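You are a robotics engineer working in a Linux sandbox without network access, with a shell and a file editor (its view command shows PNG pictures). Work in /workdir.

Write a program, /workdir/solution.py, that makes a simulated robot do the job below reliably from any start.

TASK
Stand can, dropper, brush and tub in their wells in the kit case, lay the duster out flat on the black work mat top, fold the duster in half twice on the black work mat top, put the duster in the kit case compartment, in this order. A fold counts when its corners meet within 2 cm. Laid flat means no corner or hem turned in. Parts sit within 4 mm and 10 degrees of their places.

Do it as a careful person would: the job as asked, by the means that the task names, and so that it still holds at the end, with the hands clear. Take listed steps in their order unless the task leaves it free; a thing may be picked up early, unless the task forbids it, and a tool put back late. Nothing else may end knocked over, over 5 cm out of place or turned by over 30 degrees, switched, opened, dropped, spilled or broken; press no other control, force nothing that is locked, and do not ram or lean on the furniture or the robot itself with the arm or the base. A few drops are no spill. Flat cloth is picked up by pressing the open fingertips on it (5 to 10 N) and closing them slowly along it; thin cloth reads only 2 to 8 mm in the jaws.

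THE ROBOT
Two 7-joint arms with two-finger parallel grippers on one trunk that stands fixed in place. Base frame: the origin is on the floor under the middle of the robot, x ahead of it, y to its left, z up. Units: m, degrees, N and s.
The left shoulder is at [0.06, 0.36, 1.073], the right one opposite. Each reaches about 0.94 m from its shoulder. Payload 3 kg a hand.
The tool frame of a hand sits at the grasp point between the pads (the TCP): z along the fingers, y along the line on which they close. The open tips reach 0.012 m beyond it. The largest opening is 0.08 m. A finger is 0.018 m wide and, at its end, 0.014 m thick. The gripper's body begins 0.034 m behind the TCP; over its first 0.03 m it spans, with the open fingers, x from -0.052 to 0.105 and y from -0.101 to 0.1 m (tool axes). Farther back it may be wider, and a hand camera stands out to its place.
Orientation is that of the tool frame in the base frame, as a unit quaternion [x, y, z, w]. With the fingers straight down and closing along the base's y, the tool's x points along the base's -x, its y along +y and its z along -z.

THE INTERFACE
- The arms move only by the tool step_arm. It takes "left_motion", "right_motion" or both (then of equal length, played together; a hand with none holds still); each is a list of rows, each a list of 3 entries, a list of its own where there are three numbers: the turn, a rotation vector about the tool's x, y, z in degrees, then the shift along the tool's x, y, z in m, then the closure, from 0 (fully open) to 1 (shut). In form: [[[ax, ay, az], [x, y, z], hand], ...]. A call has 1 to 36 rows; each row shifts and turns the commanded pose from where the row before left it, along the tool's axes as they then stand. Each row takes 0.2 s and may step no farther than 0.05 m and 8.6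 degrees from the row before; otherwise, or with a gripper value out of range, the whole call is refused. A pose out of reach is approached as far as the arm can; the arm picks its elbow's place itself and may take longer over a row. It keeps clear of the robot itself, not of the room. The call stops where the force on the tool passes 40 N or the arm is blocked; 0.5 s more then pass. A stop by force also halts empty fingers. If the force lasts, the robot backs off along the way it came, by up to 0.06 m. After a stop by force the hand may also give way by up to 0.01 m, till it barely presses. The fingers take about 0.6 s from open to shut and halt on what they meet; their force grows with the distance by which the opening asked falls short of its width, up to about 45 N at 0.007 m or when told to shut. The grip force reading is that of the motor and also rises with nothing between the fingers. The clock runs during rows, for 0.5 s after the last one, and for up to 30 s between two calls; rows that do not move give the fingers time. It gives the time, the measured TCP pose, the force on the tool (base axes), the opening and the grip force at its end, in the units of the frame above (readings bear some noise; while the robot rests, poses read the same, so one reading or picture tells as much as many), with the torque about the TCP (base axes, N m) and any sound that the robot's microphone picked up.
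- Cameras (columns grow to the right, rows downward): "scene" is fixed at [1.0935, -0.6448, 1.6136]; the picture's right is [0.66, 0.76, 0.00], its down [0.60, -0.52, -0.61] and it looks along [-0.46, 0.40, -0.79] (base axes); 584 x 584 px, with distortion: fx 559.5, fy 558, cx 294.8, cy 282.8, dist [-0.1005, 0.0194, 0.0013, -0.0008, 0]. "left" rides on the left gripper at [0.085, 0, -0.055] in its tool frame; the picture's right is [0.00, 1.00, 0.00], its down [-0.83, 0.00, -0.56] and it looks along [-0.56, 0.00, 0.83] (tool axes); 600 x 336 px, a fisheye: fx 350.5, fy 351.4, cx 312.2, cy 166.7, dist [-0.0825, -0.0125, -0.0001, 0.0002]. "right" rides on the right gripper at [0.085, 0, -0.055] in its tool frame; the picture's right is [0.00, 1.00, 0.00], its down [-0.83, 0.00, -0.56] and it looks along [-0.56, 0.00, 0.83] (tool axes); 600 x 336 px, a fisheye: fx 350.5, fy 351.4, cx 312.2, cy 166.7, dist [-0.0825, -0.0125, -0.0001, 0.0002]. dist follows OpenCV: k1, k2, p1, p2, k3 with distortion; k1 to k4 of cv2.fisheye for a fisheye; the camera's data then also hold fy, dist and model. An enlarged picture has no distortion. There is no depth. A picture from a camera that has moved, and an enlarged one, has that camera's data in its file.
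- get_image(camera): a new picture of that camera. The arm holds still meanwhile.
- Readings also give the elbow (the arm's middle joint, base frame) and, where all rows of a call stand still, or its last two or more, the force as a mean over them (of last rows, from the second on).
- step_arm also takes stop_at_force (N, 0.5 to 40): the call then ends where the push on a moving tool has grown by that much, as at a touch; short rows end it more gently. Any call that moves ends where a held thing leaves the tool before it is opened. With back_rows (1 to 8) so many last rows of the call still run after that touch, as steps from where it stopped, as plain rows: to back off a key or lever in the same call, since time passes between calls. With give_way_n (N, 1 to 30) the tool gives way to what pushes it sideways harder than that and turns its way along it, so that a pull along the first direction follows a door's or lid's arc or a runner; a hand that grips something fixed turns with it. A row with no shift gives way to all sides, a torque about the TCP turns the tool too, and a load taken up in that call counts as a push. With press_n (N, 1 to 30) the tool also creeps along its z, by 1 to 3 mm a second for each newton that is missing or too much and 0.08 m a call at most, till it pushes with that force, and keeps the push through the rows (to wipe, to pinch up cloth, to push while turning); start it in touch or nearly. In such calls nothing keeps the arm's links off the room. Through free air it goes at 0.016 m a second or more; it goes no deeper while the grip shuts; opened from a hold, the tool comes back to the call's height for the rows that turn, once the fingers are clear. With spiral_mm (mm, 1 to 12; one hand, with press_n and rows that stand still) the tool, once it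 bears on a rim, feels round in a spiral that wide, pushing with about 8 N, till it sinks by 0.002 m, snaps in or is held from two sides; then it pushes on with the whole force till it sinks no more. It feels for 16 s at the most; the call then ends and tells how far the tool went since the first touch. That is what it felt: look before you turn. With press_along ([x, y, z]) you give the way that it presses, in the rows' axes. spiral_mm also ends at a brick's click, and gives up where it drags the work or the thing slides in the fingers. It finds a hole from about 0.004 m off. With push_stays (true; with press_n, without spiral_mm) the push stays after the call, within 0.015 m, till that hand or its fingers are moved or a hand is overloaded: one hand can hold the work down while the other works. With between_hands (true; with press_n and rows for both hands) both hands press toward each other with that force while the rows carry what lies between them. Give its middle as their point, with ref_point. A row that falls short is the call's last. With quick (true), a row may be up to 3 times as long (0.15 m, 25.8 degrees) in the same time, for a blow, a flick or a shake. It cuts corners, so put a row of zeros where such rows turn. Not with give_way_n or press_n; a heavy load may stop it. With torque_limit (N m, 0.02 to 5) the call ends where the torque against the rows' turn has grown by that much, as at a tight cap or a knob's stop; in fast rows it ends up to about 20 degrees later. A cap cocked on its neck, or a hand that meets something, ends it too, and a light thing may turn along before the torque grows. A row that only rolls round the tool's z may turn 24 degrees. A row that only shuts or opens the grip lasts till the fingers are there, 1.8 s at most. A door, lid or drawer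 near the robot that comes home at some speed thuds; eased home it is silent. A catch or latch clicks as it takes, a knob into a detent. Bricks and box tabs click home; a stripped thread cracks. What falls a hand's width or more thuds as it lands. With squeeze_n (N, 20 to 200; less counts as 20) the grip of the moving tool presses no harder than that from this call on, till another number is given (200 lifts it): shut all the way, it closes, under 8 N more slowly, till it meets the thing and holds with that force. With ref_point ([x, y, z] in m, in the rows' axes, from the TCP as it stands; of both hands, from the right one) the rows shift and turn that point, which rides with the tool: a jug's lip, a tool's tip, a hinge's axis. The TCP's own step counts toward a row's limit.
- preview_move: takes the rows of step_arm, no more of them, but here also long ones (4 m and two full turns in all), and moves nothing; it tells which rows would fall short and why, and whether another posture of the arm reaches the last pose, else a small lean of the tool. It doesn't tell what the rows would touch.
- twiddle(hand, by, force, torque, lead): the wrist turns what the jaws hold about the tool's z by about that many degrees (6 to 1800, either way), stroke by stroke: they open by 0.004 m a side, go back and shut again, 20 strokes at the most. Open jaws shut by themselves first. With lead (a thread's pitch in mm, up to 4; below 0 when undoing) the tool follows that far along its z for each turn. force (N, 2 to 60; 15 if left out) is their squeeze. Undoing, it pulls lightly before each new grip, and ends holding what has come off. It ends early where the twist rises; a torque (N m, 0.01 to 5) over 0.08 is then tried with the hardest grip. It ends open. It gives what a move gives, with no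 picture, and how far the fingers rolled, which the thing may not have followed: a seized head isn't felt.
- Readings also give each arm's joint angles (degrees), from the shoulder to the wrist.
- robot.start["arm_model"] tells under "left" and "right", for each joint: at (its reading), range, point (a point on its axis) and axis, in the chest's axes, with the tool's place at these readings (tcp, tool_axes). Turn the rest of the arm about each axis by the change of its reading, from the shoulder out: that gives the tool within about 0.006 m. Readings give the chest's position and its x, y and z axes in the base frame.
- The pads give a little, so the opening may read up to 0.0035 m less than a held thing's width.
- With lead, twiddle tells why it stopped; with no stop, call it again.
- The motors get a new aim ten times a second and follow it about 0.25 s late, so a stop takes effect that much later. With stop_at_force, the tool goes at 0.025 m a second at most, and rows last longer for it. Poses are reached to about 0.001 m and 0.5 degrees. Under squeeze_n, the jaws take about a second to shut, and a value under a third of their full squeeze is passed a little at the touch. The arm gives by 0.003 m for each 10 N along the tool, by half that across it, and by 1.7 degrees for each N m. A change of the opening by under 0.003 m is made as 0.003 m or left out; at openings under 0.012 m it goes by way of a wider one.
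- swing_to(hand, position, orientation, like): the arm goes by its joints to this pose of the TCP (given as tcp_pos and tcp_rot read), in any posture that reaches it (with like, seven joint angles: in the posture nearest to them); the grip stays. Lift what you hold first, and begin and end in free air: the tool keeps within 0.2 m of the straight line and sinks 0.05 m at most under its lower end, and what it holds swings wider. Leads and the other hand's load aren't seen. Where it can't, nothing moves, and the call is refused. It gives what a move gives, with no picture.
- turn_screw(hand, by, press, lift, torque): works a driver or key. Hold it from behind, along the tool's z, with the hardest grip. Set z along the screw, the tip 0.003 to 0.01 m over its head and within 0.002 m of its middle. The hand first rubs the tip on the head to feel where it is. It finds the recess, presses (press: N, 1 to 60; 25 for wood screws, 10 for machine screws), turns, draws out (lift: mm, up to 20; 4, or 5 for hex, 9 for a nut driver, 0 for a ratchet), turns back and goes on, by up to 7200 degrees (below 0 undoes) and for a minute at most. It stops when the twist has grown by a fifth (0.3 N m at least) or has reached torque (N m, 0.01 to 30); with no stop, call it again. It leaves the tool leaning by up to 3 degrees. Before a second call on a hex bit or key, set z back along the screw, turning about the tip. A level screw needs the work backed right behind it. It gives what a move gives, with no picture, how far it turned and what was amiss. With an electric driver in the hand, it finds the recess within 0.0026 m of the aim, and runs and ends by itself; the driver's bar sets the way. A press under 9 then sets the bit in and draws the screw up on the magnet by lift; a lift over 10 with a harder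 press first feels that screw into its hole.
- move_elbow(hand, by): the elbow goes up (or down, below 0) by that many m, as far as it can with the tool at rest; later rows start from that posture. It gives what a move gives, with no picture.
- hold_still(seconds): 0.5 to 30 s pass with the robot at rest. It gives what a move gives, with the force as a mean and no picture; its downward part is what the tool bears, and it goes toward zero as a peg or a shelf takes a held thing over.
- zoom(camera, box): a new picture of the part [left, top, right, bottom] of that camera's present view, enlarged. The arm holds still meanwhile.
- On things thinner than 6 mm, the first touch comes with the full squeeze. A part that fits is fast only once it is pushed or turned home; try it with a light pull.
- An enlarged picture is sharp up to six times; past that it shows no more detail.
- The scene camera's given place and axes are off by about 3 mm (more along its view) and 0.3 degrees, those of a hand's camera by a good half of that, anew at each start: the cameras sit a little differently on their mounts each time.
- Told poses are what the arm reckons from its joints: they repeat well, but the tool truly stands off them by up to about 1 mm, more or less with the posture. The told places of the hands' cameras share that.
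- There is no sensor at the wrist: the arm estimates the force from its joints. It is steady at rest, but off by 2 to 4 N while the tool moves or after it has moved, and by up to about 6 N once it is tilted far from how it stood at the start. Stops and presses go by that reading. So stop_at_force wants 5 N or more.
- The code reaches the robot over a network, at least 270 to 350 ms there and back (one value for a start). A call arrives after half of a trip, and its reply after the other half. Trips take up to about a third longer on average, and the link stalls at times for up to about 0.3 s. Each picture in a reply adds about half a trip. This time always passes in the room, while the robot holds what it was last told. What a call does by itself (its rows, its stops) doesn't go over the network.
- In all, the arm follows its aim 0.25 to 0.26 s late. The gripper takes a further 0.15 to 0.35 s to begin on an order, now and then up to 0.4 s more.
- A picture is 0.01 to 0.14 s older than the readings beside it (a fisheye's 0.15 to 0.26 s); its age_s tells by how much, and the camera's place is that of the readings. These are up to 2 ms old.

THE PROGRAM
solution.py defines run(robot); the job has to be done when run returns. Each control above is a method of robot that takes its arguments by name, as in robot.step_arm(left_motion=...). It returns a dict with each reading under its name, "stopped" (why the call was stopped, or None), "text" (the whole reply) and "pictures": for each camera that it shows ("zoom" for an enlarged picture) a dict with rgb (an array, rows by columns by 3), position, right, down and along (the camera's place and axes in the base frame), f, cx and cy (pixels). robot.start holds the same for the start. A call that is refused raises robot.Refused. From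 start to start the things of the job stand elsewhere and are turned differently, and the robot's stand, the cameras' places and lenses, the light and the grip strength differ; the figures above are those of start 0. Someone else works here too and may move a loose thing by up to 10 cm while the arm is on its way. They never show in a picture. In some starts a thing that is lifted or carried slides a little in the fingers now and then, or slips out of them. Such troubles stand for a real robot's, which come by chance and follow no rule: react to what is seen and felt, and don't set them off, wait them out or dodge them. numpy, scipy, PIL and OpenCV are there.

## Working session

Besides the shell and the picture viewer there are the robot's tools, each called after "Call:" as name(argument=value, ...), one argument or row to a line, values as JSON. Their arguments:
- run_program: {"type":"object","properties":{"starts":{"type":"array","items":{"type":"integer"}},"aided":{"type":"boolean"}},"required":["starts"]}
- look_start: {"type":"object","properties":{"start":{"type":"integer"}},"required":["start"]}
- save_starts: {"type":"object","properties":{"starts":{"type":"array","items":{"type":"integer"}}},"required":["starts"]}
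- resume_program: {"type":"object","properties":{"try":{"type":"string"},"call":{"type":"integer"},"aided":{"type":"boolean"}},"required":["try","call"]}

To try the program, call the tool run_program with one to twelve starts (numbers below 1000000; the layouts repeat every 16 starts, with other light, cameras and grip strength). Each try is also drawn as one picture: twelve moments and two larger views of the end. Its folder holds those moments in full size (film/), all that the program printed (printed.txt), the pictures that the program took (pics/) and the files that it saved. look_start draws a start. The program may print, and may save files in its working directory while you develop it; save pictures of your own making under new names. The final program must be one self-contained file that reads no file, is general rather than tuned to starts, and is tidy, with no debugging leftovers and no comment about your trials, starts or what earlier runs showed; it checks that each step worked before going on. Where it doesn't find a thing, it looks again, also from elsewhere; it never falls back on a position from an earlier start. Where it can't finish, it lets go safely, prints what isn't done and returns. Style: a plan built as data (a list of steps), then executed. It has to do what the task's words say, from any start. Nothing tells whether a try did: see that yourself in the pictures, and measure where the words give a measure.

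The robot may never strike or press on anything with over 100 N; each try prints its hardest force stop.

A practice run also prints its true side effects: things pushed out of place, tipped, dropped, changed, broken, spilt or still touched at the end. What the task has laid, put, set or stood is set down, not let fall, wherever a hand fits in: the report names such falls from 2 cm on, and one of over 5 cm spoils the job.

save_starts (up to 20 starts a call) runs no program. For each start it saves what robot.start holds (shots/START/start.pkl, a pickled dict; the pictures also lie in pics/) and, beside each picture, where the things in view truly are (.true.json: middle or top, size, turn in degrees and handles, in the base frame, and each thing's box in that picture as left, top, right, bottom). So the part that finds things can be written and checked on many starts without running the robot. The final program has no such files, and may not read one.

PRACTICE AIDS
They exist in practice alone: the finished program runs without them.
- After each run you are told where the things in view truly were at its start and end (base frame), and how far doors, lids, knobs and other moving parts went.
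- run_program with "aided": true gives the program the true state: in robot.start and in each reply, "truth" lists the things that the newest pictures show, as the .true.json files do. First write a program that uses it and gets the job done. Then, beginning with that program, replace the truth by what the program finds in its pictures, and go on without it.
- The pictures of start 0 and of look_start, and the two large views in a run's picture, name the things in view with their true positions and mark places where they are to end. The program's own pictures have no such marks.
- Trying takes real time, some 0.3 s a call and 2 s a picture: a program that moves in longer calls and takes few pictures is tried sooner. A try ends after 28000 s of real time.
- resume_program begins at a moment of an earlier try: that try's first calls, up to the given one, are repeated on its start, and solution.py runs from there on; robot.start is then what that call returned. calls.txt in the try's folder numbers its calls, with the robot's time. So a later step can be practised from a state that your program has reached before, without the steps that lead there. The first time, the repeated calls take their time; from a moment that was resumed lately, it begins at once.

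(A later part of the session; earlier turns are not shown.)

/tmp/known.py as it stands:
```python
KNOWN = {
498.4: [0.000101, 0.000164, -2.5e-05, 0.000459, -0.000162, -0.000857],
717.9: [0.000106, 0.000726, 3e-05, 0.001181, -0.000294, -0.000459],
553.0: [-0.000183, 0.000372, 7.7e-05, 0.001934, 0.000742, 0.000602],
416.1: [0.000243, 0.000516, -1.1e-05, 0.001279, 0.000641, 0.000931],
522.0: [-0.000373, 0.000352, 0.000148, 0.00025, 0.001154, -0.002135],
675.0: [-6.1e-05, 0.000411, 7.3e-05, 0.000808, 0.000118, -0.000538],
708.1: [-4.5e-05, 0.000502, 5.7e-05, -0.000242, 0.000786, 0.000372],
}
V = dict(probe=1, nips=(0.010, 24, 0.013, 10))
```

```bash
cd /workdir; cat src/00_head.py src/25_outline.py; cat dev/t_f5.py; cat dev/sq.py; ls runs | tail -30
```

```text
"""Pack the cleaning kit: stand four parts in their wells, spread the duster, fold it twice and stow it."""
from collections import Counter
from collections.abc import Callable
from contextlib import suppress
from dataclasses import dataclass, replace
from functools import partial
from itertools import product

import cv2
import numpy as np
from scipy import ndimage
from scipy.optimize import least_squares
from scipy.spatial import cKDTree
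from scipy.spatial.transform import Rotation

UP = np.array([0.0, 0.0, 1.0])

# ---------------------------------------------------------------- what the things are like (m)

TABLE_Z = 0.740
MAT_Z = 0.742
MAT_SIDE = 0.34
BENCH = ((0.45, -0.85), (1.15, 0.45))       # the stretch of table within the arms' range

# The case's frame: origin in the middle of the row of wells, x away from the compartment.
CASE_FLOOR_Z, CASE_BLOCK_Z, CASE_RIM_Z = 0.744, 0.7695, 0.774
CASE_OUTLINE = ((-0.217, -0.103), (0.039, 0.103))
CASE_BLOCK = ((-0.035, -0.099), (0.035, 0.099))
CASE_COMPARTMENT = ((-0.212, -0.099), (-0.036, 0.099))


@dataclass(frozen=True)
class Part:
    """A round part. Heights count from its foot."""
    name: str
    rings: tuple        # (height, radius) at each corner of its outline and each change of colour
    bands: tuple        # (from, to, colour)
    grip_height: float
    grip_width: float
    well_y: float
    well_radius: float

    @property
    def height(self):
        return self.rings[-1][0]

    @property
    def radius(self):
        return max(r for _, r in self.rings)

    def radius_at(self, height):
        return np.interp(height, *zip(*self.rings))


CAN = Part(
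    "can", rings=((.002, .0179), (.0243, .0178), (.0588, .0178), (.0833, .0182), (.106, .0183), (.108, .0171)),
    bands=((.005, .021, "red"), (.027, .056, "label"), (.062, .104, "red")),
    grip_height=0.094, grip_width=0.037, well_y=0.0715, well_radius=0.0194)
DROPPER = Part(
    "dropper", rings=((.002, .0101), (.0129, .0100), (.031, .0101), (.043, .0102), (.046, .0102), (.0505, .0069),
                      (.0593, .007), (.0626, .0029), (.074, .0015)),
    bands=((.004, .011, "leaf"), (.015, .029, "label"), (.033, .041, "leaf"), (.045, .048, "label"),
           (.053, .061, "leaf")),
    grip_height=0.050, grip_width=0.020, well_y=0.0265, well_radius=0.0114)
BRUSH = Part(
    "brush", rings=((0, .014), (.031, .0139), (.048, .0116), (.057, .0118), (.083, .0145), (.090, .010)),
    bands=((.004, .044, "wood"), (.061, .088, "black")),
    grip_height=0.079, grip_width=0.028, well_y=-0.0145, well_radius=0.0149)
TUB = Part(
    "tub", rings=((0, .0227), (.018, .0226), (.0458, .0227), (.065, .0235), (.0766, .0236)),
    bands=((.003, .015, "blue"), (.021, .043, "label"), (.049, .062, "blue"), (.067, .075, "label")),
    grip_height=0.066, grip_width=0.047, well_y=-0.0685, well_radius=0.0244)
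PARTS = (CAN, DROPPER, BRUSH, TUB)




# ---------------------------------------------------------------- the duster

DUSTER_SIDE = 0.268
CLOTH_Z = 0.745


class Outline:
    """The duster seen from above: its rim, counter-clockwise, in steps of a millimetre."""

    def __init__(self, rim):
        self.rim = rim
        flat = rim[:, :2].astype(np.float32)
        moments = cv2.moments(flat)
        self.middle = np.array([moments["m10"] / moments["m00"], moments["m01"] / moments["m00"], CLOTH_Z])
        self.share = moments["m00"] / DUSTER_SIDE ** 2        # of the whole duster's area
        self.hull = np.sort(cv2.convexHull(flat, returnPoints=False).ravel())

    def corner_indices(self):
        """The four points of the rim that span the largest quadrilateral."""
        x, y = self.rim[self.hull, :2].T
        spans = ((x[None, :, None] - x[:, None, None]) * (y - y[:, None, None])
                 - (y[None, :, None] - y[:, None, None]) * (x - x[:, None, None]))
        a, c = np.unravel_index(np.ptp(spans, axis=2).argmax(), spans.shape[:2])
        return np.sort(self.hull[[a, c, spans[a, c].argmin(), spans[a, c].argmax()]])

    def corners(self, forward=0.0):
        """Near left, near right, far right and far left, for one who faces along a heading."""
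        corners = self.rim[self.corner_indices()]
        ways = np.array([heading(forward + a) for a in (135, 225, 315, 45)])
        return max((np.roll(corners, k, 0) for k in range(4)), key=lambda turned: (turned * ways).sum())

    def beside(self, point, millimetres):
        """The point of the rim that far on from another."""
        return self.rim[(np.linalg.norm(self.rim - point, axis=1).argmin() + millimetres) % len(self.rim)]

    def bluntest_corner(self):
        """The largest of the corners' angles."""
        arms = [[unit(self.beside(corner, k) - corner) for k in (-22, 22)] for corner in self.corners()]
        return np.degrees(np.arccos(min(a @ b for a, b in arms)))

    def has_sides(self, short, long):
        """Whether two sides lie within one range of lengths and two within another."""
        corners = self.corners()
        sides = np.sort(np.linalg.norm(corners - np.roll(corners, 1, 0), axis=1))
        return all(low < side < high for side, (low, high) in zip(sides, (short, short, long, long)))


def find_duster(view, around, reach, step=0.001):
    """The outline of the largest yellow patch near a place, or None."""
    plane = grid(around[:2] - reach, around[:2] + reach, step, CLOTH_Z)
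    mask = (view.sample(plane, colour_map(view, "yellow")) > 0.5).astype(np.uint8)
    mask = cv2.morphologyEx(mask, cv2.MORPH_CLOSE, np.ones((3, 3), np.uint8))
    patch = max(cv2.findContours(mask, cv2.RETR_EXTERNAL, cv2.CHAIN_APPROX_NONE)[0], key=cv2.contourArea, default=None)
    if patch is None or cv2.contourArea(patch) * step ** 2 < 0.08 * DUSTER_SIDE ** 2:
        return None
    rim = ndimage.gaussian_filter1d(plane[patch[:, 0, 1], patch[:, 0, 0]], 1.0, axis=0, mode="wrap")
    along = np.cumsum(np.linalg.norm(rim - np.roll(rim, 1, 0), axis=1))
    return Outline(np.stack([np.interp(np.arange(0, along[-1], 0.001), along, v, period=along[-1]) for v in rim.T], -1))
import sys,json,numpy as np,re,ast
for run in sys.argv[1:]:
    L=open(f'/workdir/runs/{run}/log.txt').read().splitlines()
    R=[json.loads(l[4:]) for l in L if l.startswith('REC')]
    s=[r for r in R if r.get('aim')==3 and r['got']==3]; l=[r for r in R if r['tag']=='lift' and 'again' in r['stage']]; d=[r for r in R if r.get('aim')==4]
    if not (s and l and d): continue
    k=R.index(d[0]); s=[r for r in s if R.index(r)<k][-1]; l=[r for r in l if R.index(r)<k][-1]; d=d[0]
    a=np.array(l['left'])-l['right']; a[2]=0; a/=np.linalg.norm(a); t=np.cross([0,0,1],a); o=np.array(l['right'])
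    f=lambda C,u:((np.array(C)-o)@u*1e3).round().astype(int).tolist()
    C=np.array(d['C']); Q=np.array(d['Q']); Q=np.roll(Q,-np.linalg.norm(Q-C.mean(0),axis=1).argmin(),0)
    t2=np.array([t[0]*np.cos(-.1745)-t[1]*np.sin(-.1745),t[0]*np.sin(-.1745)+t[1]*np.cos(-.1745),0]); a2=np.cross(t2,[0,0,1])
    g=lambda u:((C-C[3])@u*1e3).round().astype(int).tolist()
    print(run, 'strip',f(s['C'],t),f(s['C'],a),'lift',f(l['C'],t),f(l['C'],a),'end',g(t2),g(a2),round(max(np.linalg.norm(p-q) for p in C for q in C)*1e3))
"""sq.py aim size cols run...: the first picture judged with that aim, cropped round the duster, true corners marked"""
import sys,glob,re,json,ast
import numpy as np, cv2
aim,size,cols=sys.argv[1],int(sys.argv[2]),int(sys.argv[3]); ims=[]
for run in sys.argv[4:]:
    L=open(f'/workdir/runs/{run}/log.txt').read().splitlines(); P=sorted(glob.glob(f'/workdir/runs/{run}/pics/*_zoom.png')); k=-1
    for i,l in enumerate(L):
        if re.match(r'#\d+ zoom',l): k+=1
        if l.strip().startswith('JUDGE '+aim):
            C=np.array(json.loads(L[i+1][4:])['C']); J=json.load(open(P[k][:-3]+'json')); im=cv2.imread(P[k])
            A=np.array([J['right'],J['down'],J['along']]).T; o=np.array(J['position'])
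            def pr(p): q=(np.array(p)-o)@A; return q[...,:2]/q[...,2:]*J['f']+[J['cx'],J['cy']]
            m=np.array(ast.literal_eval(l[l.index('{'):])['centre']); R=0.095 if aim!='3' else 0.16
            g=np.linspace(R,-R,size); X,Y=np.meshgrid(g+m[0],g+m[1],indexing='ij'); uv=pr(np.stack([X,Y,np.full_like(X,0.746)],-1)).astype(np.float32)
            im=cv2.remap(im,uv,None,cv2.INTER_CUBIC)
            for n,c in enumerate(C):
                p=(int((R-(c[1]-m[1]))/2/R*size),int((R-(c[0]-m[0]))/2/R*size)); cv2.circle(im,p,2,(0,0,255),-1); cv2.putText(im,str(n),(p[0]+3,p[1]-3),0,0.35,(255,0,255),1)
            cv2.putText(im,run[4:]+' %d'%(1e3*max(np.linalg.norm(a-b) for a in C for b in C)),(3,12),0,0.45,(255,255,255),1); ims.append(im); break
ims+= [np.zeros_like(ims[0])]*(-len(ims)%cols)
cv2.imwrite('/tmp/m.png',np.vstack([np.hstack(ims[i:i+cols]) for i in range(0,len(ims),cols)]))
063_start9
064_start12
065_start7
066_start13
067_start17
068_start1
068_start10
068_start12
068_start14
068_start2
068_start3
068_start4
068_start5
068_start6
068_start7
068_start8
068_start9
069_start7
070_start1
070_start10
070_start11
070_start12
070_start14
070_start15
070_start4
070_start5
070_start6
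070_start7
070_start8
070_start9
```

```bash
cd /workdir; for r in 070_start9 070_start10 070_start12 070_start1 070_start15; do echo "== $r"; awk '/===== fold the duster again/{f=1} f' runs/$r/log.txt | grep -v "^REC\|JUDGE" | head -16 | cut -c1-330; done
```

```text
== 070_start9
===== fold the duster again call 130
#131 t=282.9 real=508 l27,r27   | l [0.6274,-0.1651,0.7822] F[0.8,-1.7,0.1] w0.0598 g0.0 J[46,55,-4,85,-22,19,44] | r [0.7364,-0.1972,0.7817] F[0.3,0.9,0.3] w0.0607 g0.2 J[7,51,7,85,-3,50,-147]
#132 t=284.7 real=511 l4,r4,stop_at_force=7   | l [0.6294,-0.1649,0.7621] F[0.3,0.0,0.3] w0.0598 g0.0 J[46,58,-5,83,-22,18,45] | r [0.736,-0.1991,0.7596] F[-0.8,1.3,1.6] w0.0607 g0.2 J[7,53,7,84,-4,48,-147]
#133 t=294.8 real=555 l18,r18,press_n=7,press_along=[0.26454901324628166, 0.0021202966827295285, 0.9643699103209287]   | l [0.631,-0.166,0.7585] F[1.9,0.0,6.6] w0.0068 g2.8 J[46,59,-5,82,-22,17,45] | r [0.7381,-0.1984,0.7576] F[-0.7,2.2,7.1] w0.0045 g24.0 J[7,54,8,83,-4,48,-147]
#134 t=297.6 real=570 l8   | l [0.6301,-0.1655,0.7602] F[1.7,-0.1,-0.2] w0.0047 g24.0 J[46,59,-5,82,-22,18,44]
#135 t=298.8 real=576 l2,r2   | l [0.6302,-0.1649,0.7981] F[0.9,-0.2,-1.6] w0.0047 g23.8 J[46,54,-4,85,-21,20,44] | r [0.7366,-0.1981,0.7949] F[-0.1,0.7,-1.0] w0.004 g23.8 J[6,50,8,85,-4,51,-146]
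#136 get_image camera=left
#137 get_image camera=right
#138 t=302.1 real=596 l5,r5   | l [0.631,-0.1654,0.867] F[0.8,-0.8,0.6] w0.0047 g23.5 J[58,48,-18,88,2,24,28] | r [0.7377,-0.1994,0.8771] F[0.1,1.2,-0.2] w0.004 g24.0 J[5,42,9,86,-3,58,-146]
    extra {'left hand out of reach, approached as far as the arm can': 'row 4 (row 4: the arm would meet the other arm; short by 0.011 m and 0.0 degrees)'}
TROUBLE the left arm fell short
===== recover fold the duster again call 138
#139 hold_still seconds=0.5
#140 t=306.5 real=619 l6,r6   | l [0.5603,-0.1639,0.965] F[0.1,-0.1,-0.4] w0.0047 g24.1 J[68,30,-23,102,-3,28,33] | r [0.6589,-0.1978,0.9793] F[0.1,0.7,0.2] w0.004 g23.9 J[-24,26,43,104,-16,62,-136]
    extra {'left hand out of reach, approached as far as the arm can': 'row 4 (row 4: the arm would meet the other arm; short by 0.013 m and 0.0 degrees)'}
===== recover fold the duster again call 140
== 070_start10
===== fold the duster again call 131
#132 t=287.0 real=518 l27,r27   | l [0.6382,-0.1027,0.7842] F[-1.4,-1.0,0.2] w0.061 g0.1 J[34,50,3,94,-36,15,48] | r [0.7452,-0.1393,0.7826] F[0.1,0.0,-0.9] w0.0589 g0.1 J[9,56,11,76,-7,54,-140]
#133 t=289.4 real=524 l4,r4,stop_at_force=7   | l [0.6386,-0.1036,0.761] F[-0.8,0.6,3.1] w0.058 g0.1 J[35,54,2,92,-36,14,49] | r [0.7447,-0.1385,0.7595] F[0.1,0.0,1.0] w0.0589 g0.1 J[9,58,11,75,-7,52,-140]
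#134 t=301.1 real=568 l18,r18,press_n=7,press_along=[0.26039648564297546, -0.0007652166075489226, 0.9655014679990555]   | l [0.6403,-0.1038,0.7584] F[-0.9,0.1,6.7] w0.004 g4.9 J[36,54,2,91,-36,13,49] | r [0.7459,-0.1382,0.7578] F[-1.4,-0.9,7.2] w0.0049 g21.6 J[9,59,11,75,-8,52,-140]
#135 t=304.2 real=578 l8   | l [0.6401,-0.1037,0.7586] F[-0.3,0.0,2.1] w0.0034 g22.7 J[36,54,1,91,-36,13,49]
#136 t=305.5 real=583 l2,r2   | l [0.6403,-0.1037,0.7931] F[-1.9,-0.9,0.1] w0.0034 g22.7 J[34,50,3,94,-35,15,48] | r [0.7456,-0.1387,0.7943] F[-0.2,0.7,-0.3] w0.0049 g22.0 J[8,54,12,76,-7,55,-140]
#137 get_image camera=left
#138 get_image camera=right
#139 t=308.9 real=597 l5,r5   | l [0.64,-0.1042,0.8977] F[-0.8,-0.5,0.4] w0.0034 g22.6 J[44,37,-5,99,-13,21,31] | r [0.7459,-0.1382,0.8974] F[-0.4,-0.9,0.2] w0.0049 g22.1 J[8,45,13,77,-6,64,-139]
#140 t=310.0 real=600 l5,r5   | l [0.6484,-0.0972,0.8978] F[2.6,-1.0,1.7] w0.0034 g23.1 J[44,38,-7,98,-15,21,31] | r [0.7582,-0.1269,0.8965] F[-5.5,-0.5,-0.3] w0.0049 g21.1 J[7,46,14,76,-4,60,-138]
    extra {'left hand out of reach, approached as far as the arm can': 'row 1 (row 1: the arm would meet the other arm; short by 0.011 m and 2.0 degrees)'}
TROUBLE the left arm fell short
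===== recover fold the duster again call 140
#141 hold_still seconds=0.5
#142 t=314.1 real=611 l6,r6   | l [0.515,-0.1057,1.03] F[2.4,-0.3,2.5] w0.0034 g23.2 J[76,13,-30,118,-12,30,36] | r [0.6243,-0.1357,1.0287] F[-3.9,-0.3,-0.1] w0.0049 g21.3 J[2,14,19,108,2,60,-138]
#143 t=320.1 real=628 l15,r15   | l [0.743,-0.1061,0.7953] F[-1.2,0.7,1.6] w0.0034 g23.5 J[62,72,-39,78,-6,-1,45] | r [0.8429,-0.1361,0.8091] F[-0.7,0.1,0.1] w0.0049 g21.6 J[-20,82,64,66,-82,51,-111]
== 070_start12
===== fold the duster again call 131
#132 t=290.8 real=538 l27,r27   | l [0.6428,-0.1199,0.7836] F[1.9,0.1,1.5] w0.0606 g0.1 J[49,53,-10,91,-9,14,34] | r [0.749,-0.1534,0.7808] F[-1.7,-1.1,-1.1] w0.0594 g0.0 J[0,58,22,76,-20,55,-136]
#133 t=293.3 real=544 l4,r4,stop_at_force=7   | l [0.6424,-0.1202,0.7607] F[2.8,-0.3,1.2] w0.0594 g0.0 J[48,56,-10,90,-9,13,33] | r [0.7477,-0.1539,0.7592] F[-2.8,-1.9,0.2] w0.0594 g0.1 J[0,60,22,75,-20,53,-136]
#134 t=311.1 real=604 l18,r18,press_n=7,press_along=[0.26187000591196513, 0.00487681697219712, 0.9650908333726349]   | l [0.6451,-0.1222,0.7579] F[5.1,-0.2,7.3] w0.0042 g10.5 J[48,57,-10,89,-8,12,34] | r [0.7493,-0.1538,0.7577] F[-4.2,-1.1,5.7] w0.0048 g26.6 J[0,60,22,75,-20,53,-136]
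#135 t=314.7 real=615 l8   | l [0.6465,-0.1221,0.7586] F[4.4,-0.8,1.5] w0.0033 g31.9 J[48,57,-10,89,-9,12,34]
#136 t=316.0 real=620 l2,r2   | l [0.6442,-0.1211,0.7919] F[4.8,-0.9,-0.5] w0.0033 g32.5 J[48,52,-10,92,-9,14,33] | r [0.748,-0.1538,0.7913] F[-5.9,-1.3,-2.6] w0.0048 g27.1 J[-1,57,23,77,-19,56,-136]
#137 get_image camera=left
#138 get_image camera=right
#139 t=318.9 real=630 l5,r5   | l [0.6466,-0.1226,0.8965] F[3.4,-2.0,0.3] w0.0033 g31.8 J[48,40,-10,94,-9,23,31] | r [0.7495,-0.1539,0.8979] F[-3.9,0.1,-2.9] w0.0048 g27.6 J[-3,47,26,78,-17,64,-137]
#140 t=320.6 real=634 l4,r4   | l [0.7128,-0.0522,0.8951] F[3.6,-1.1,1.4] w0.0033 g32.5 J[52,45,-21,90,-18,26,26] | r [0.8103,-0.099,0.895] F[-3.5,1.3,-0.1] w0.0048 g27.5 J[-4,56,31,70,-8,49,-134]
#141 t=322.0 real=639 l15,r15   | l [0.7112,-0.0546,0.89] F[2.6,-1.2,2.0] w0.0033 g32.1 J[52,45,-22,90,-18,26,26] | r [0.8055,-0.1065,0.8839] F[-3.3,1.6,0.5] w0.0048 g27.1 J[-9,58,36,72,-15,48,-132]
    extra {'left hand out of reach, approached as far as the arm can': 'row 1 (row 1: the arm would meet the other arm; short by 0.008 m and 0.0 degrees)'}
TROUBLE the left arm fell short
===== recover fold the duster again call 141
#142 hold_still seconds=0.5
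#143 t=325.5 real=650 l7,r7   | l [0.5987,-0.0881,0.9756] F[2.6,-0.3,2.4] w0.0033 g32.1 J[66,27,-26,106,-25,33,35] | r [0.6748,-0.1471,0.9878] F[0.5,1.1,-0.8] w0.0048 g27.2 J[-37,31,58,111,-12,41,-129]
== 070_start1
===== fold the duster again call 130
#131 t=275.4 real=512 l27,r27   | l [0.6758,-0.1262,0.8312] F[-0.5,1.0,-2.1] w0.0592 g0.0 J[32,52,8,84,-32,24,42] | r [0.7849,-0.1632,0.8201] F[1.7,0.1,-0.2] w0.0586 g0.0 J[0,61,23,64,-18,64,-138]
    extra {'left hand out of reach, approached as far as the arm can': 'row 26 (row 26: the arm would meet the other arm; short by 0.011 m and 0.0 degrees)'}
TROUBLE the left arm fell short
===== recover fold the duster again call 131
#132 hold_still seconds=0.5
#133 t=283.7 real=517 l28,r28   | l [0.5207,0.2499,1.0401] F[1.7,-2.3,-0.9] w0.0402 g0.0 J[-10,-11,23,135,5,56,-81] | r [0.5446,-0.1444,1.1314] F[0.8,0.5,-0.4] w0.0391 g0.0 J[8,-5,15,115,2,70,23]
#134 zoom camera=right,box=[176, 18, 446, 288]
===== fold the duster again call 134
#135 t=290.6 real=525 l27,r27   | l [0.6805,-0.127,0.7838] F[0.0,0.2,-3.3] w0.0592 g0.0 J[30,58,9,79,-36,22,45] | r [0.7861,-0.1656,0.7828] F[0.6,0.6,0.5] w0.0592 g0.1 J[1,65,22,62,-19,62,-138]
#136 t=292.4 real=527 l4,r4,stop_at_force=7   | l [0.6786,-0.1282,0.7602] F[-2.0,0.4,-2.2] w0.0592 g0.1 J[31,61,8,77,-37,21,46] | r [0.7847,-0.1635,0.7603] F[-1.3,0.2,1.2] w0.0592 g0.0 J[2,68,22,60,-19,61,-138]
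#137 t=298.9 real=552 l18,r18,press_n=7,press_along=[0.2655813322790438, 0.00011359733746673505, 0.964088451875933]   | l [0.6819,-0.1302,0.7594] F[0.1,-1.6,6.8] w0.0047 g24.7 J[32,62,8,76,-37,21,46] | r [0.7857,-0.1644,0.7579] F[-1.1,-0.9,7.4] w0.0038 g37.4 J[2,68,22,59,-19,61,-138]
#138 t=300.6 real=560 l2,r2   | l [0.6812,-0.129,0.7919] F[1.7,-3.1,-3.2] w0.0034 g39.1 J[31,58,9,79,-36,24,44] | r [0.7835,-0.164,0.7944] F[-3.1,1.9,-2.0] w0.0038 g37.1 J[1,64,22,62,-18,63,-138]
#139 get_image camera=left
#140 get_image camera=right
#141 t=303.3 real=576 l5,r5   | l [0.682,-0.1291,0.8975] F[2.8,-1.8,-1.8] w0.0034 g39.0 J[28,46,12,84,-32,29,40] | r [0.7854,-0.1647,0.8978] F[-3.6,1.9,-1.5] w0.0038 g37.2 J[0,54,24,63,-17,70,-138]
== 070_start15
===== fold the duster again call 129
#130 t=279.1 real=516 l27,r27   | l [0.6368,-0.1244,0.8308] F[0.3,2.0,0.1] w0.0608 g0.0 J[35,47,5,92,-35,21,49] | r [0.7482,-0.1603,0.8188] F[-1.0,-1.6,-1.6] w0.0585 g0.1 J[4,52,15,78,-10,56,-141]
    extra {'left hand out of reach, approached as far as the arm can': 'row 26 (row 26: the arm would meet the other arm; short by 0.011 m and 0.0 degrees)'}
TROUBLE the left arm fell short
===== recover fold the duster again call 130
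#131 hold_still seconds=0.5
#132 t=287.5 real=524 l28,r28   | l [0.519,0.2498,1.0405] F[1.1,0.8,0.0] w0.0399 g0.1 J[0,-11,14,136,3,55,-79] | r [0.5066,-0.1409,1.1309] F[0.5,0.4,-1.9] w0.0395 g0.0 J[15,-11,11,122,2,69,24]
#133 zoom camera=right,box=[177, 17, 447, 287]
===== fold the duster again call 133
#134 t=295.3 real=534 l27,r27   | l [0.6424,-0.1271,0.7846] F[1.1,0.8,1.8] w0.0599 g0.1 J[50,54,-11,90,-5,15,31] | r [0.7486,-0.1598,0.7812] F[-0.4,-0.8,-2.3] w0.0605 g0.0 J[3,56,17,77,-13,54,-139]
#135 t=297.1 real=538 l4,r4,stop_at_force=7   | l [0.6422,-0.1257,0.7606] F[0.4,1.9,1.8] w0.0599 g0.0 J[50,56,-11,89,-5,13,31] | r [0.7484,-0.1596,0.7596] F[0.3,-0.7,-0.3] w0.0605 g0.0 J[4,59,16,75,-14,53,-140]
#136 t=306.3 real=573 l18,r18,press_n=7,press_along=[0.26406249830957734, -0.00016813100374613152, 0.964505556603211]   | l [0.6438,-0.1267,0.7586] F[0.4,0.8,7.1] w0.0034 g31.4 J[50,57,-11,88,-5,13,32] | r [0.7503,-0.1593,0.7577] F[-0.6,0.8,6.6] w0.004 g31.0 J[4,59,16,75,-14,53,-139]
#137 t=307.5 real=577 l2,r2   | l [0.6433,-0.1272,0.7942] F[0.8,1.4,0.6] w0.0034 g30.4 J[50,52,-11,90,-5,16,31] | r [0.7494,-0.1596,0.7937] F[-0.3,0.3,-1.4] w0.0039 g30.6 J[3,55,17,77,-14,55,-139]
#138 get_image camera=left
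#139 get_image camera=right
#140 t=310.6 real=591 l5,r5   | l [0.6441,-0.1262,0.8975] F[1.3,1.8,1.2] w0.0034 g31.3 J[50,40,-11,94,-6,23,29] | r [0.7502,-0.1594,0.8982] F[-0.8,-0.7,-0.7] w0.0039 g31.1 J[1,46,20,77,-12,64,-140]
```

```bash
cd /workdir; cat dev/res.sh; cat dev/build.sh; ls dev; cat dev/x_pr.py; cat dev/x_s3.py
```

```text
#!/bin/bash
# res.sh "runA runB" experiment.py 'V = ...'  : harness for resumed runs; picks the mount by the scene camera's f
cd /workdir; { echo "KNOWN = {"; for r in $1; do echo "$(python3 -c "import json;print(round(json.load(open('runs/$r/pics/000_scene.json'))['f'],1))"): $(grep -m1 '^mount' runs/$r/log.txt | cut -c7-),"; done; echo "}"; echo "$3"; } > /tmp/known.py
bash dev/build.sh dev/x_all.py dev/x_res.py /tmp/known.py $2
#!/bin/bash
# build.sh experiment.py
cd /workdir; cat src/[0-8]*.py dev/devtools.py "$@" > solution.py; python3 -m py_compile solution.py && rm -rf __pycache__
base.py
build.sh
devtools.py
g.sh
jp.py
lg.sh
lib.py
mock.py
mock2.py
mont.py
order.py
res.sh
show.sh
sq.py
strip.py
t_bulge.py
t_case.py
t_chk.py
t_col.py
t_dish.py
t_f1.py
t_f2.py
t_f3.py
t_f4.py
t_f5.py
t_fall.py
t_find.py
t_hand.py
t_out.py
t_plan.py
t_plan2.py
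t_prof.py
t_q2.py
t_rec.py
t_rings.py
t_st.py
t_wells.py
tops.py
util.py
x_all.py
x_c1.py
x_c2.py
x_c3.py
x_c4.py
x_c5.py
x_c6.py
x_e1.py
x_e2.py
x_f10.py
x_f2.py
x_f3.py
x_f4.py
x_f5.py
x_f6.py
x_f7.py
x_f8.py
x_f9.py
x_g1.py
x_l1.py
x_m1.py
x_m2.py
x_p2.py
x_parts.py
x_pr.py
x_pv.py
x_q1.py
x_q2.py
x_r1.py
x_r2.py
x_res.py
x_s1.py
x_s2.py
x_s3.py
x_strip.py
x_w1.py
x_w2.py
xlib.py
zp.py
# resumed parts run
def run(robot):
    b = Bench(Spy(robot)); f = b.eyes.first['scene']['f']
    b.eyes.mount['right'] = np.array(KNOWN[min(KNOWN, key=lambda k: abs(k - f))])
    b.mat = Frame(np.array(TRUTH['black work mat top']['top'][:2]), 0); b.case = Frame(np.array(TRUTH['kit case compartment']['top'][:2]) + [0.124, 0], 0)
    steps = plan(b)[:5]
    try:
        steps[1].recover(); execute(steps, (Trouble, robot.Refused))
    except Exception as e: log(traceback.format_exc()); print('CRASH', repr(e)[:200])
    print([s.done() for s in steps], b.arms.robot.n)
def run(robot):
    b, D = resumed(robot, STRIP); A = b.arms; H = D.hands
    if D.outline.share > 0.4: D.judge(STRIP); D.fold_again()
    print(local(D))
    for depth, lean, clear in V:
        rim, middle = D.outline.rim, D.outline.middle; corners = D.outline.corners(FOLD_HEADING - 90)
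        out = heading(bearing(corners[0] - corners[1]) + 90)
        edge = middle + out * ((rim - middle) @ out)[np.abs(np.cross(rim - middle, out)[:, 2]) < 0.012].max()
        gap = (depth + clear) / 1000
        try: H.pinch({"right": nip("right", edge - (depth / 1000 - gap / 2) * out, bearing(out), -30, gap, -lean * out[:2], TOUCH_Z + 0.002)}, {"right": out})
        except Trouble: pass
        w, g = A.width('right'), A.reply['right_gripper_force']; b.eyes.look('right')
        H.unpinch(H.outward); D.look(D.on_mat(0, 0, MAT_Z)); print(f"{depth}/{lean}: w{w*1e3:.1f} g{g:.0f} d{maxd(own())};", end=' ')
    print(local(D))
```

```bash
cd /workdir; for r in 068_start1 068_start9 068_start10; do echo "== $r"; awk '/===== fold the duster again/{f=1} f' runs/$r/log.txt | grep -v "^REC\|JUDGE" | head -14 | cut -c1-300; done; ls runs/068_start1; grep -n "nip(hand, point, bearing(toward)" -B3 -A6 runs/068_start1/solution.py 2>/dev/null
```

```text
== 068_start1
===== fold the duster again call 129
#130 t=272.7 real=520 l27,r27   | l [0.678,-0.1289,0.7822] F[0.4,-0.2,-1.5] w0.0612 g0.1 J[31,58,9,79,-35,24,45] | r [0.7892,-0.1603,0.7837] F[1.1,0.4,0.4] w0.0583 g0.0 J[9,68,10,52,-4,68,-146]
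#131 t=275.1 real=528 l4,r4,stop_at_force=7   | l [0.6784,-0.1281,0.7618] F[-0.5,-0.4,-2.7] w0.0592 g0.0 J[32,61,7,77,-36,22,46] | r [0.788,-0.1627,0.76] F[-0.9,0.3,1.5] w0.0583 g0.0 J[9,70,10,52,-4,67,-146]
#132 t=284.8 real=575 l18,r18,press_n=7,press_along=[0.4123520417907884, 8.79974480740009e-05, 0.9110245802871717]   | l [0.6797,-0.1289,0.7591] F[0.0,-1.9,8.0] w0.0034 g39.1 J[32,62,7,77,-36,21,46] | r [0.7901,-0.163,0.7578] F[-2.1,0.6,7.6] w0.0074 g4.1 J[9,71,10,50,-4,67,-146]
#133 t=288.1 real=592 r8   | r [0.7892,-0.1632,0.7591] F[1.2,-0.3,0.1] w0.0049 g39.8 J[9,71,10,50,-4,68,-146]
#134 t=289.1 real=596 l1,r1   | l [0.6789,-0.1281,0.7595] F[0.7,-2.2,-1.6] w0.0034 g39.1 J[32,61,7,77,-36,22,46] | r [0.7886,-0.1632,0.7671] F[-0.2,-0.2,-0.8] w0.0049 g38.8 J[9,70,10,51,-4,68,-146]
#135 t=292.4 real=605 l7,r7   | l [0.6791,-0.128,0.7594] F[-0.4,-1.7,-2.1] w0.0038 g24.2 J[32,61,7,77,-36,22,46] | r [0.7897,-0.1631,0.7663] F[1.0,0.2,1.0] w0.0046 g35.4 J[9,70,10,51,-4,68,-146]
#136 t=293.6 real=609 l2,r2   | l [0.6791,-0.1283,0.7985] F[0.9,-1.8,-2.2] w0.0038 g24.5 J[31,56,8,80,-35,23,45] | r [0.7881,-0.1637,0.7987] F[1.1,1.0,0.0] w0.0046 g35.0 J[8,66,10,54,-4,69,-145]
#137 get_image camera=left
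#138 get_image camera=right
#139 t=296.3 real=620 l4,r4   | l [0.6799,-0.1286,0.8982] F[1.1,-1.4,-1.2] w0.0038 g24.6 J[29,46,12,84,-31,30,40] | r [0.7893,-0.1626,0.8985] F[2.1,1.4,0.2] w0.0046 g34.9 J[8,57,11,55,-4,77,-145]
#140 t=297.9 real=625 l4,r4   | l [0.7309,-0.049,0.8948] F[-1.9,-1.8,-2.6] w0.0038 g24.2 J[32,45,2,84,-43,34,36] | r [0.8329,-0.1024,0.8942] F[0.6,-0.9,0.4] w0.0046 g34.7 J[5,63,18,52,6,61,-141]
#141 t=301.8 real=638 l15,r15   | l [0.6405,-0.2096,0.7643] F[-1.0,1.2,-1.9] w0.004 g24.4 J[47,69,1,60,-43,41,48] | r [0.7427,-0.2616,0.766] F[-0.2,1.8,4.2] w0.0046 g35.0 J[-12,51,20,94,12,36,-160]
#142 get_image camera=left
== 068_start9
===== fold the duster again call 131
#132 t=284.9 real=531 l27,r27   | l [0.6317,-0.1661,0.7835] F[0.4,0.0,0.5] w0.0596 g0.1 J[45,56,-3,83,-21,20,43] | r [0.7417,-0.1975,0.7828] F[0.8,0.5,-0.8] w0.0607 g0.0 J[4,63,10,61,2,76,-151]
#133 t=286.6 real=535 l4,r4,stop_at_force=7   | l [0.6321,-0.1655,0.7618] F[0.2,-1.1,1.5] w0.0596 g0.1 J[45,59,-3,82,-21,19,43] | r [0.7423,-0.1996,0.7609] F[0.7,1.6,1.7] w0.0607 g0.0 J[4,65,10,60,2,75,-151]
#134 t=296.4 real=569 l18,r18,press_n=7,press_along=[0.4057614796963392, 0.0068301670373500795, 0.9139534837248993]   | l [0.6329,-0.1664,0.7586] F[3.1,-0.3,7.0] w0.0038 g9.3 J[45,59,-4,81,-21,18,44] | r [0.7429,-0.1994,0.7584] F[-2.1,1.6,7.6] w0.005 g21.7 J[4,66,10,59,1,74,-151]
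#135 t=300.0 real=578 l8   | l [0.6331,-0.1665,0.7592] F[0.5,-0.1,1.4] w0.0034 g24.1 J[45,59,-4,81,-21,18,44]
#136 t=301.0 real=581 l1,r1   | l [0.6322,-0.1651,0.7621] F[2.5,-0.9,0.3] w0.0034 g24.1 J[45,59,-4,82,-21,19,43] | r [0.7418,-0.1992,0.7623] F[-0.9,1.1,-1.8] w0.005 g21.5 J[4,65,10,60,1,74,-151]
#137 t=304.1 real=588 l7,r7   | l [0.6323,-0.1654,0.7624] F[0.3,-0.6,0.7] w0.0034 g24.1 J[45,59,-4,82,-21,19,43] | r [0.7427,-0.1997,0.763] F[-0.1,1.3,-0.6] w0.0049 g24.0 J[4,65,10,60,1,75,-151]
#138 t=305.5 real=592 l2,r2   | l [0.6332,-0.1661,0.7977] F[0.8,-0.3,0.6] w0.0034 g23.8 J[45,54,-3,84,-21,20,42] | r [0.7424,-0.1995,0.7992] F[0.2,1.0,-1.3] w0.0049 g24.3 J[4,61,11,62,1,77,-150]
#139 get_image camera=left
#140 get_image camera=right
#141 t=308.4 real=602 l5,r5   | l [0.6327,-0.1668,0.8984] F[1.6,-0.8,-0.8] w0.0034 g23.5 J[44,43,-1,88,-20,27,40] | r [0.7427,-0.1992,0.8977] F[1.9,1.0,0.1] w0.0049 g24.0 J[3,53,12,62,2,85,-149]
#142 t=310.4 real=608 l5,r5   | l [0.7043,-0.0939,0.8943] F[0.6,-1.4,0.0] w0.0034 g23.9 J[46,47,-10,82,-30,34,33] | r [0.8069,-0.146,0.8946] F[-0.4,0.8,-1.2] w0.0047 g23.5 J[-1,59,19,58,15,68,-147]
#143 t=314.3 real=620 l15,r15   | l [0.6143,-0.2542,0.7666] F[1.8,-0.5,3.1] w0.0034 g24.2 J[58,72,-11,56,-30,38,48] | r [0.7184,-0.3051,0.7656] F[-0.3,1.6,1.9] w0.0049 g24.6 J[-16,52,17,89,18,52,-167]
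#144 get_image camera=left
== 068_start10
===== fold the duster again call 129
#130 t=279.2 real=508 l27,r27   | l [0.6399,-0.1056,0.7838] F[-2.1,0.4,1.1] w0.0583 g0.0 J[34,51,4,92,-36,16,48] | r [0.7492,-0.1389,0.7833] F[-0.7,0.0,-0.1] w0.0612 g0.1 J[16,64,-1,58,12,73,-150]
#131 t=281.8 real=516 l4,r4,stop_at_force=7   | l [0.6392,-0.1049,0.761] F[-1.8,0.4,2.3] w0.0583 g0.1 J[34,54,3,91,-36,14,49] | r [0.7483,-0.1397,0.7605] F[0.1,0.8,0.6] w0.0602 g0.0 J[16,67,-1,56,12,72,-150]
#132 t=292.2 real=562 l18,r18,press_n=7,press_along=[0.40860763800289185, 0.005623683512700803, 0.9126928137930345]   | l [0.6407,-0.1057,0.7584] F[0.5,1.1,7.0] w0.0036 g21.4 J[35,54,3,90,-36,14,49] | r [0.7499,-0.14,0.7592] F[-1.9,0.1,6.8] w0.0087 g2.9 J[16,68,-1,55,11,73,-150]
#133 t=295.5 real=577 r8   | r [0.7487,-0.14,0.76] F[-0.1,1.0,1.4] w0.0042 g22.7 J[16,67,-1,56,11,72,-150]
#134 t=296.6 real=584 l1,r1   | l [0.6398,-0.1052,0.7626] F[-0.8,0.7,-0.3] w0.0036 g21.0 J[34,54,3,91,-36,15,48] | r [0.7493,-0.1399,0.7657] F[-1.8,0.8,-0.1] w0.0042 g23.3 J[16,67,-1,56,11,73,-149]
#135 t=304.7 real=608 l7,r7   | l [0.6398,-0.1052,0.7626] F[-1.5,0.6,-0.2] w0.0034 g22.7 J[34,54,3,91,-36,15,49] | r [0.7491,-0.1396,0.7662] F[-1.2,0.1,-0.1] w0.004 g23.0 J[16,66,-1,56,11,73,-149]
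#136 t=306.1 real=612 l2,r2   | l [0.6402,-0.1058,0.7992] F[-1.4,-0.7,1.2] w0.0034 g22.7 J[34,49,4,94,-35,17,48] | r [0.7486,-0.1401,0.7993] F[-1.0,-0.4,-0.6] w0.004 g23.2 J[15,62,0,58,11,74,-149]
#137 get_image camera=left
#138 get_image camera=right
#139 t=309.1 real=623 l4,r4   | l [0.6402,-0.1052,0.8979] F[-1.3,-0.6,0.3] w0.0034 g23.1 J[30,38,9,97,-30,24,42] | r [0.7488,-0.1402,0.8982] F[-0.1,-1.0,1.3] w0.004 g22.6 J[15,54,0,59,10,82,-147]
#140 t=311.1 real=630 l5,r5   | l [0.7132,-0.0353,0.8941] F[-0.7,-0.2,0.4] w0.0034 g22.7 J[33,42,0,90,-42,30,36] | r [0.8129,-0.0878,0.8944] F[-1.4,-0.5,0.9] w0.004 g22.8 J[10,58,8,58,24,61,-147]
#141 t=315.0 real=644 l15,r15   | l [0.62,-0.1928,0.7658] F[-2.7,1.8,1.1] w0.0034 g23.3 J[49,62,-2,71,-43,37,51] | r [0.7205,-0.2464,0.7666] F[0.5,1.6,6.4] w0.0042 g23.3 J[-1,49,6,92,31,47,-169]
#142 get_image camera=left
calls.txt
film
film.png
log.txt
pics
printed.txt
solution.py
1525-        across = np.cross(toward, UP)
1526-
1527-        def leaning(hand, point, lean):
1528:            return nip(hand, point, bearing(toward), bearing(across) - 90 - 90 * np.sign(lean), STRIP_GAP,
1529-                       -lean * across[:2], TOUCH_Z + 0.001, leeway=0)
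1530-
1531-        for spare in range(12, -1, -2):     # the hands lean apart, to keep clear of each other, as far as the reach allows
1532-            right = leaning("right", opened + 0.013 * across, -10 - spare)
1533-            if reach_left("right", right) >= 0.012:
1534-                break
```

```bash
cd /workdir; for r in 1 4 5 6 7 8 11 14 15; do echo "== $r $(tail -1 runs/070_start$r/printed.txt | cut -c1-200)"; done; python3 dev/sq.py 4 300 5 070_start1 070_start4 070_start5 070_start6 070_start7 070_start8 070_start11 070_start14 070_start15; cp /tmp/m.png /tmp/m4.png; python3 dev/sq.py 5 300 5 070_start1 070_start4 070_start5 070_start6 070_start7 070_start8 070_start11 070_start14 070_start15; python3 -c "
import cv2,numpy as np
cv2.imwrite('/tmp/m.png',np.vstack([cv2.imread('/tmp/m4.png'),cv2.imread('/tmp/m.png')]))"
```

```text
== 1 f1 [6,1][2,0] w59.2/58.6 f1 [6,1][2,0] w4.7/3.8 f2 13 [[-3,6],[-2,1],[-2,-7],[7,1]] w2.0 f2 14 [[-3,8],[-2,2],[-2,-6],[6,-3]] w2.2 end 21
== 4 f1 [7,1][1,3] w3.8/4.1 f2 14 [[-1,6],[-6,2],[0,-6],[7,-2]] w4.3 end 13
== 5 f1 [9,1][3,1] w3.7/4.1 f2 12 [[-3,4],[-6,2],[2,-7],[7,1]] w4.9 end 13
== 6 f1 [7,1][2,1] w3.3/3.9 f2 12 [[-2,2],[-4,0],[1,-7],[5,4]] w3.9 end 12
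== 7 f1 [6,2][2,2] w3.8/4.0 f2 26 [[-7,15],[-1,-6],[2,-10],[6,1]] w6.6 end 25
== 8 f1 [7,2][2,2] w3.5/4.3 f2 11 [[0,2],[-6,1],[1,-7],[5,3]] w3.5 end 12
== 11 f1 [4,6][4,6] w3.5/4.1 bulge right 24 f2 18 [[0,4],[-8,6],[1,-10],[8,0]] w2.3 f2 19 [[0,5],[-8,7],[1,-8],[7,-4]] w2.0 end 23
== 14 f1 [6,2][2,1] w3.8/4.5 f2 12 [[0,3],[-6,3],[1,-7],[5,2]] w4.0 end 14
== 15 f1 [6,0][2,0] w60.8/58.5 f1 [6,0][2,0] w3.4/4.0 f2 14 [[-4,6],[-5,1],[3,-6],[6,0]] w3.2 end 38
```

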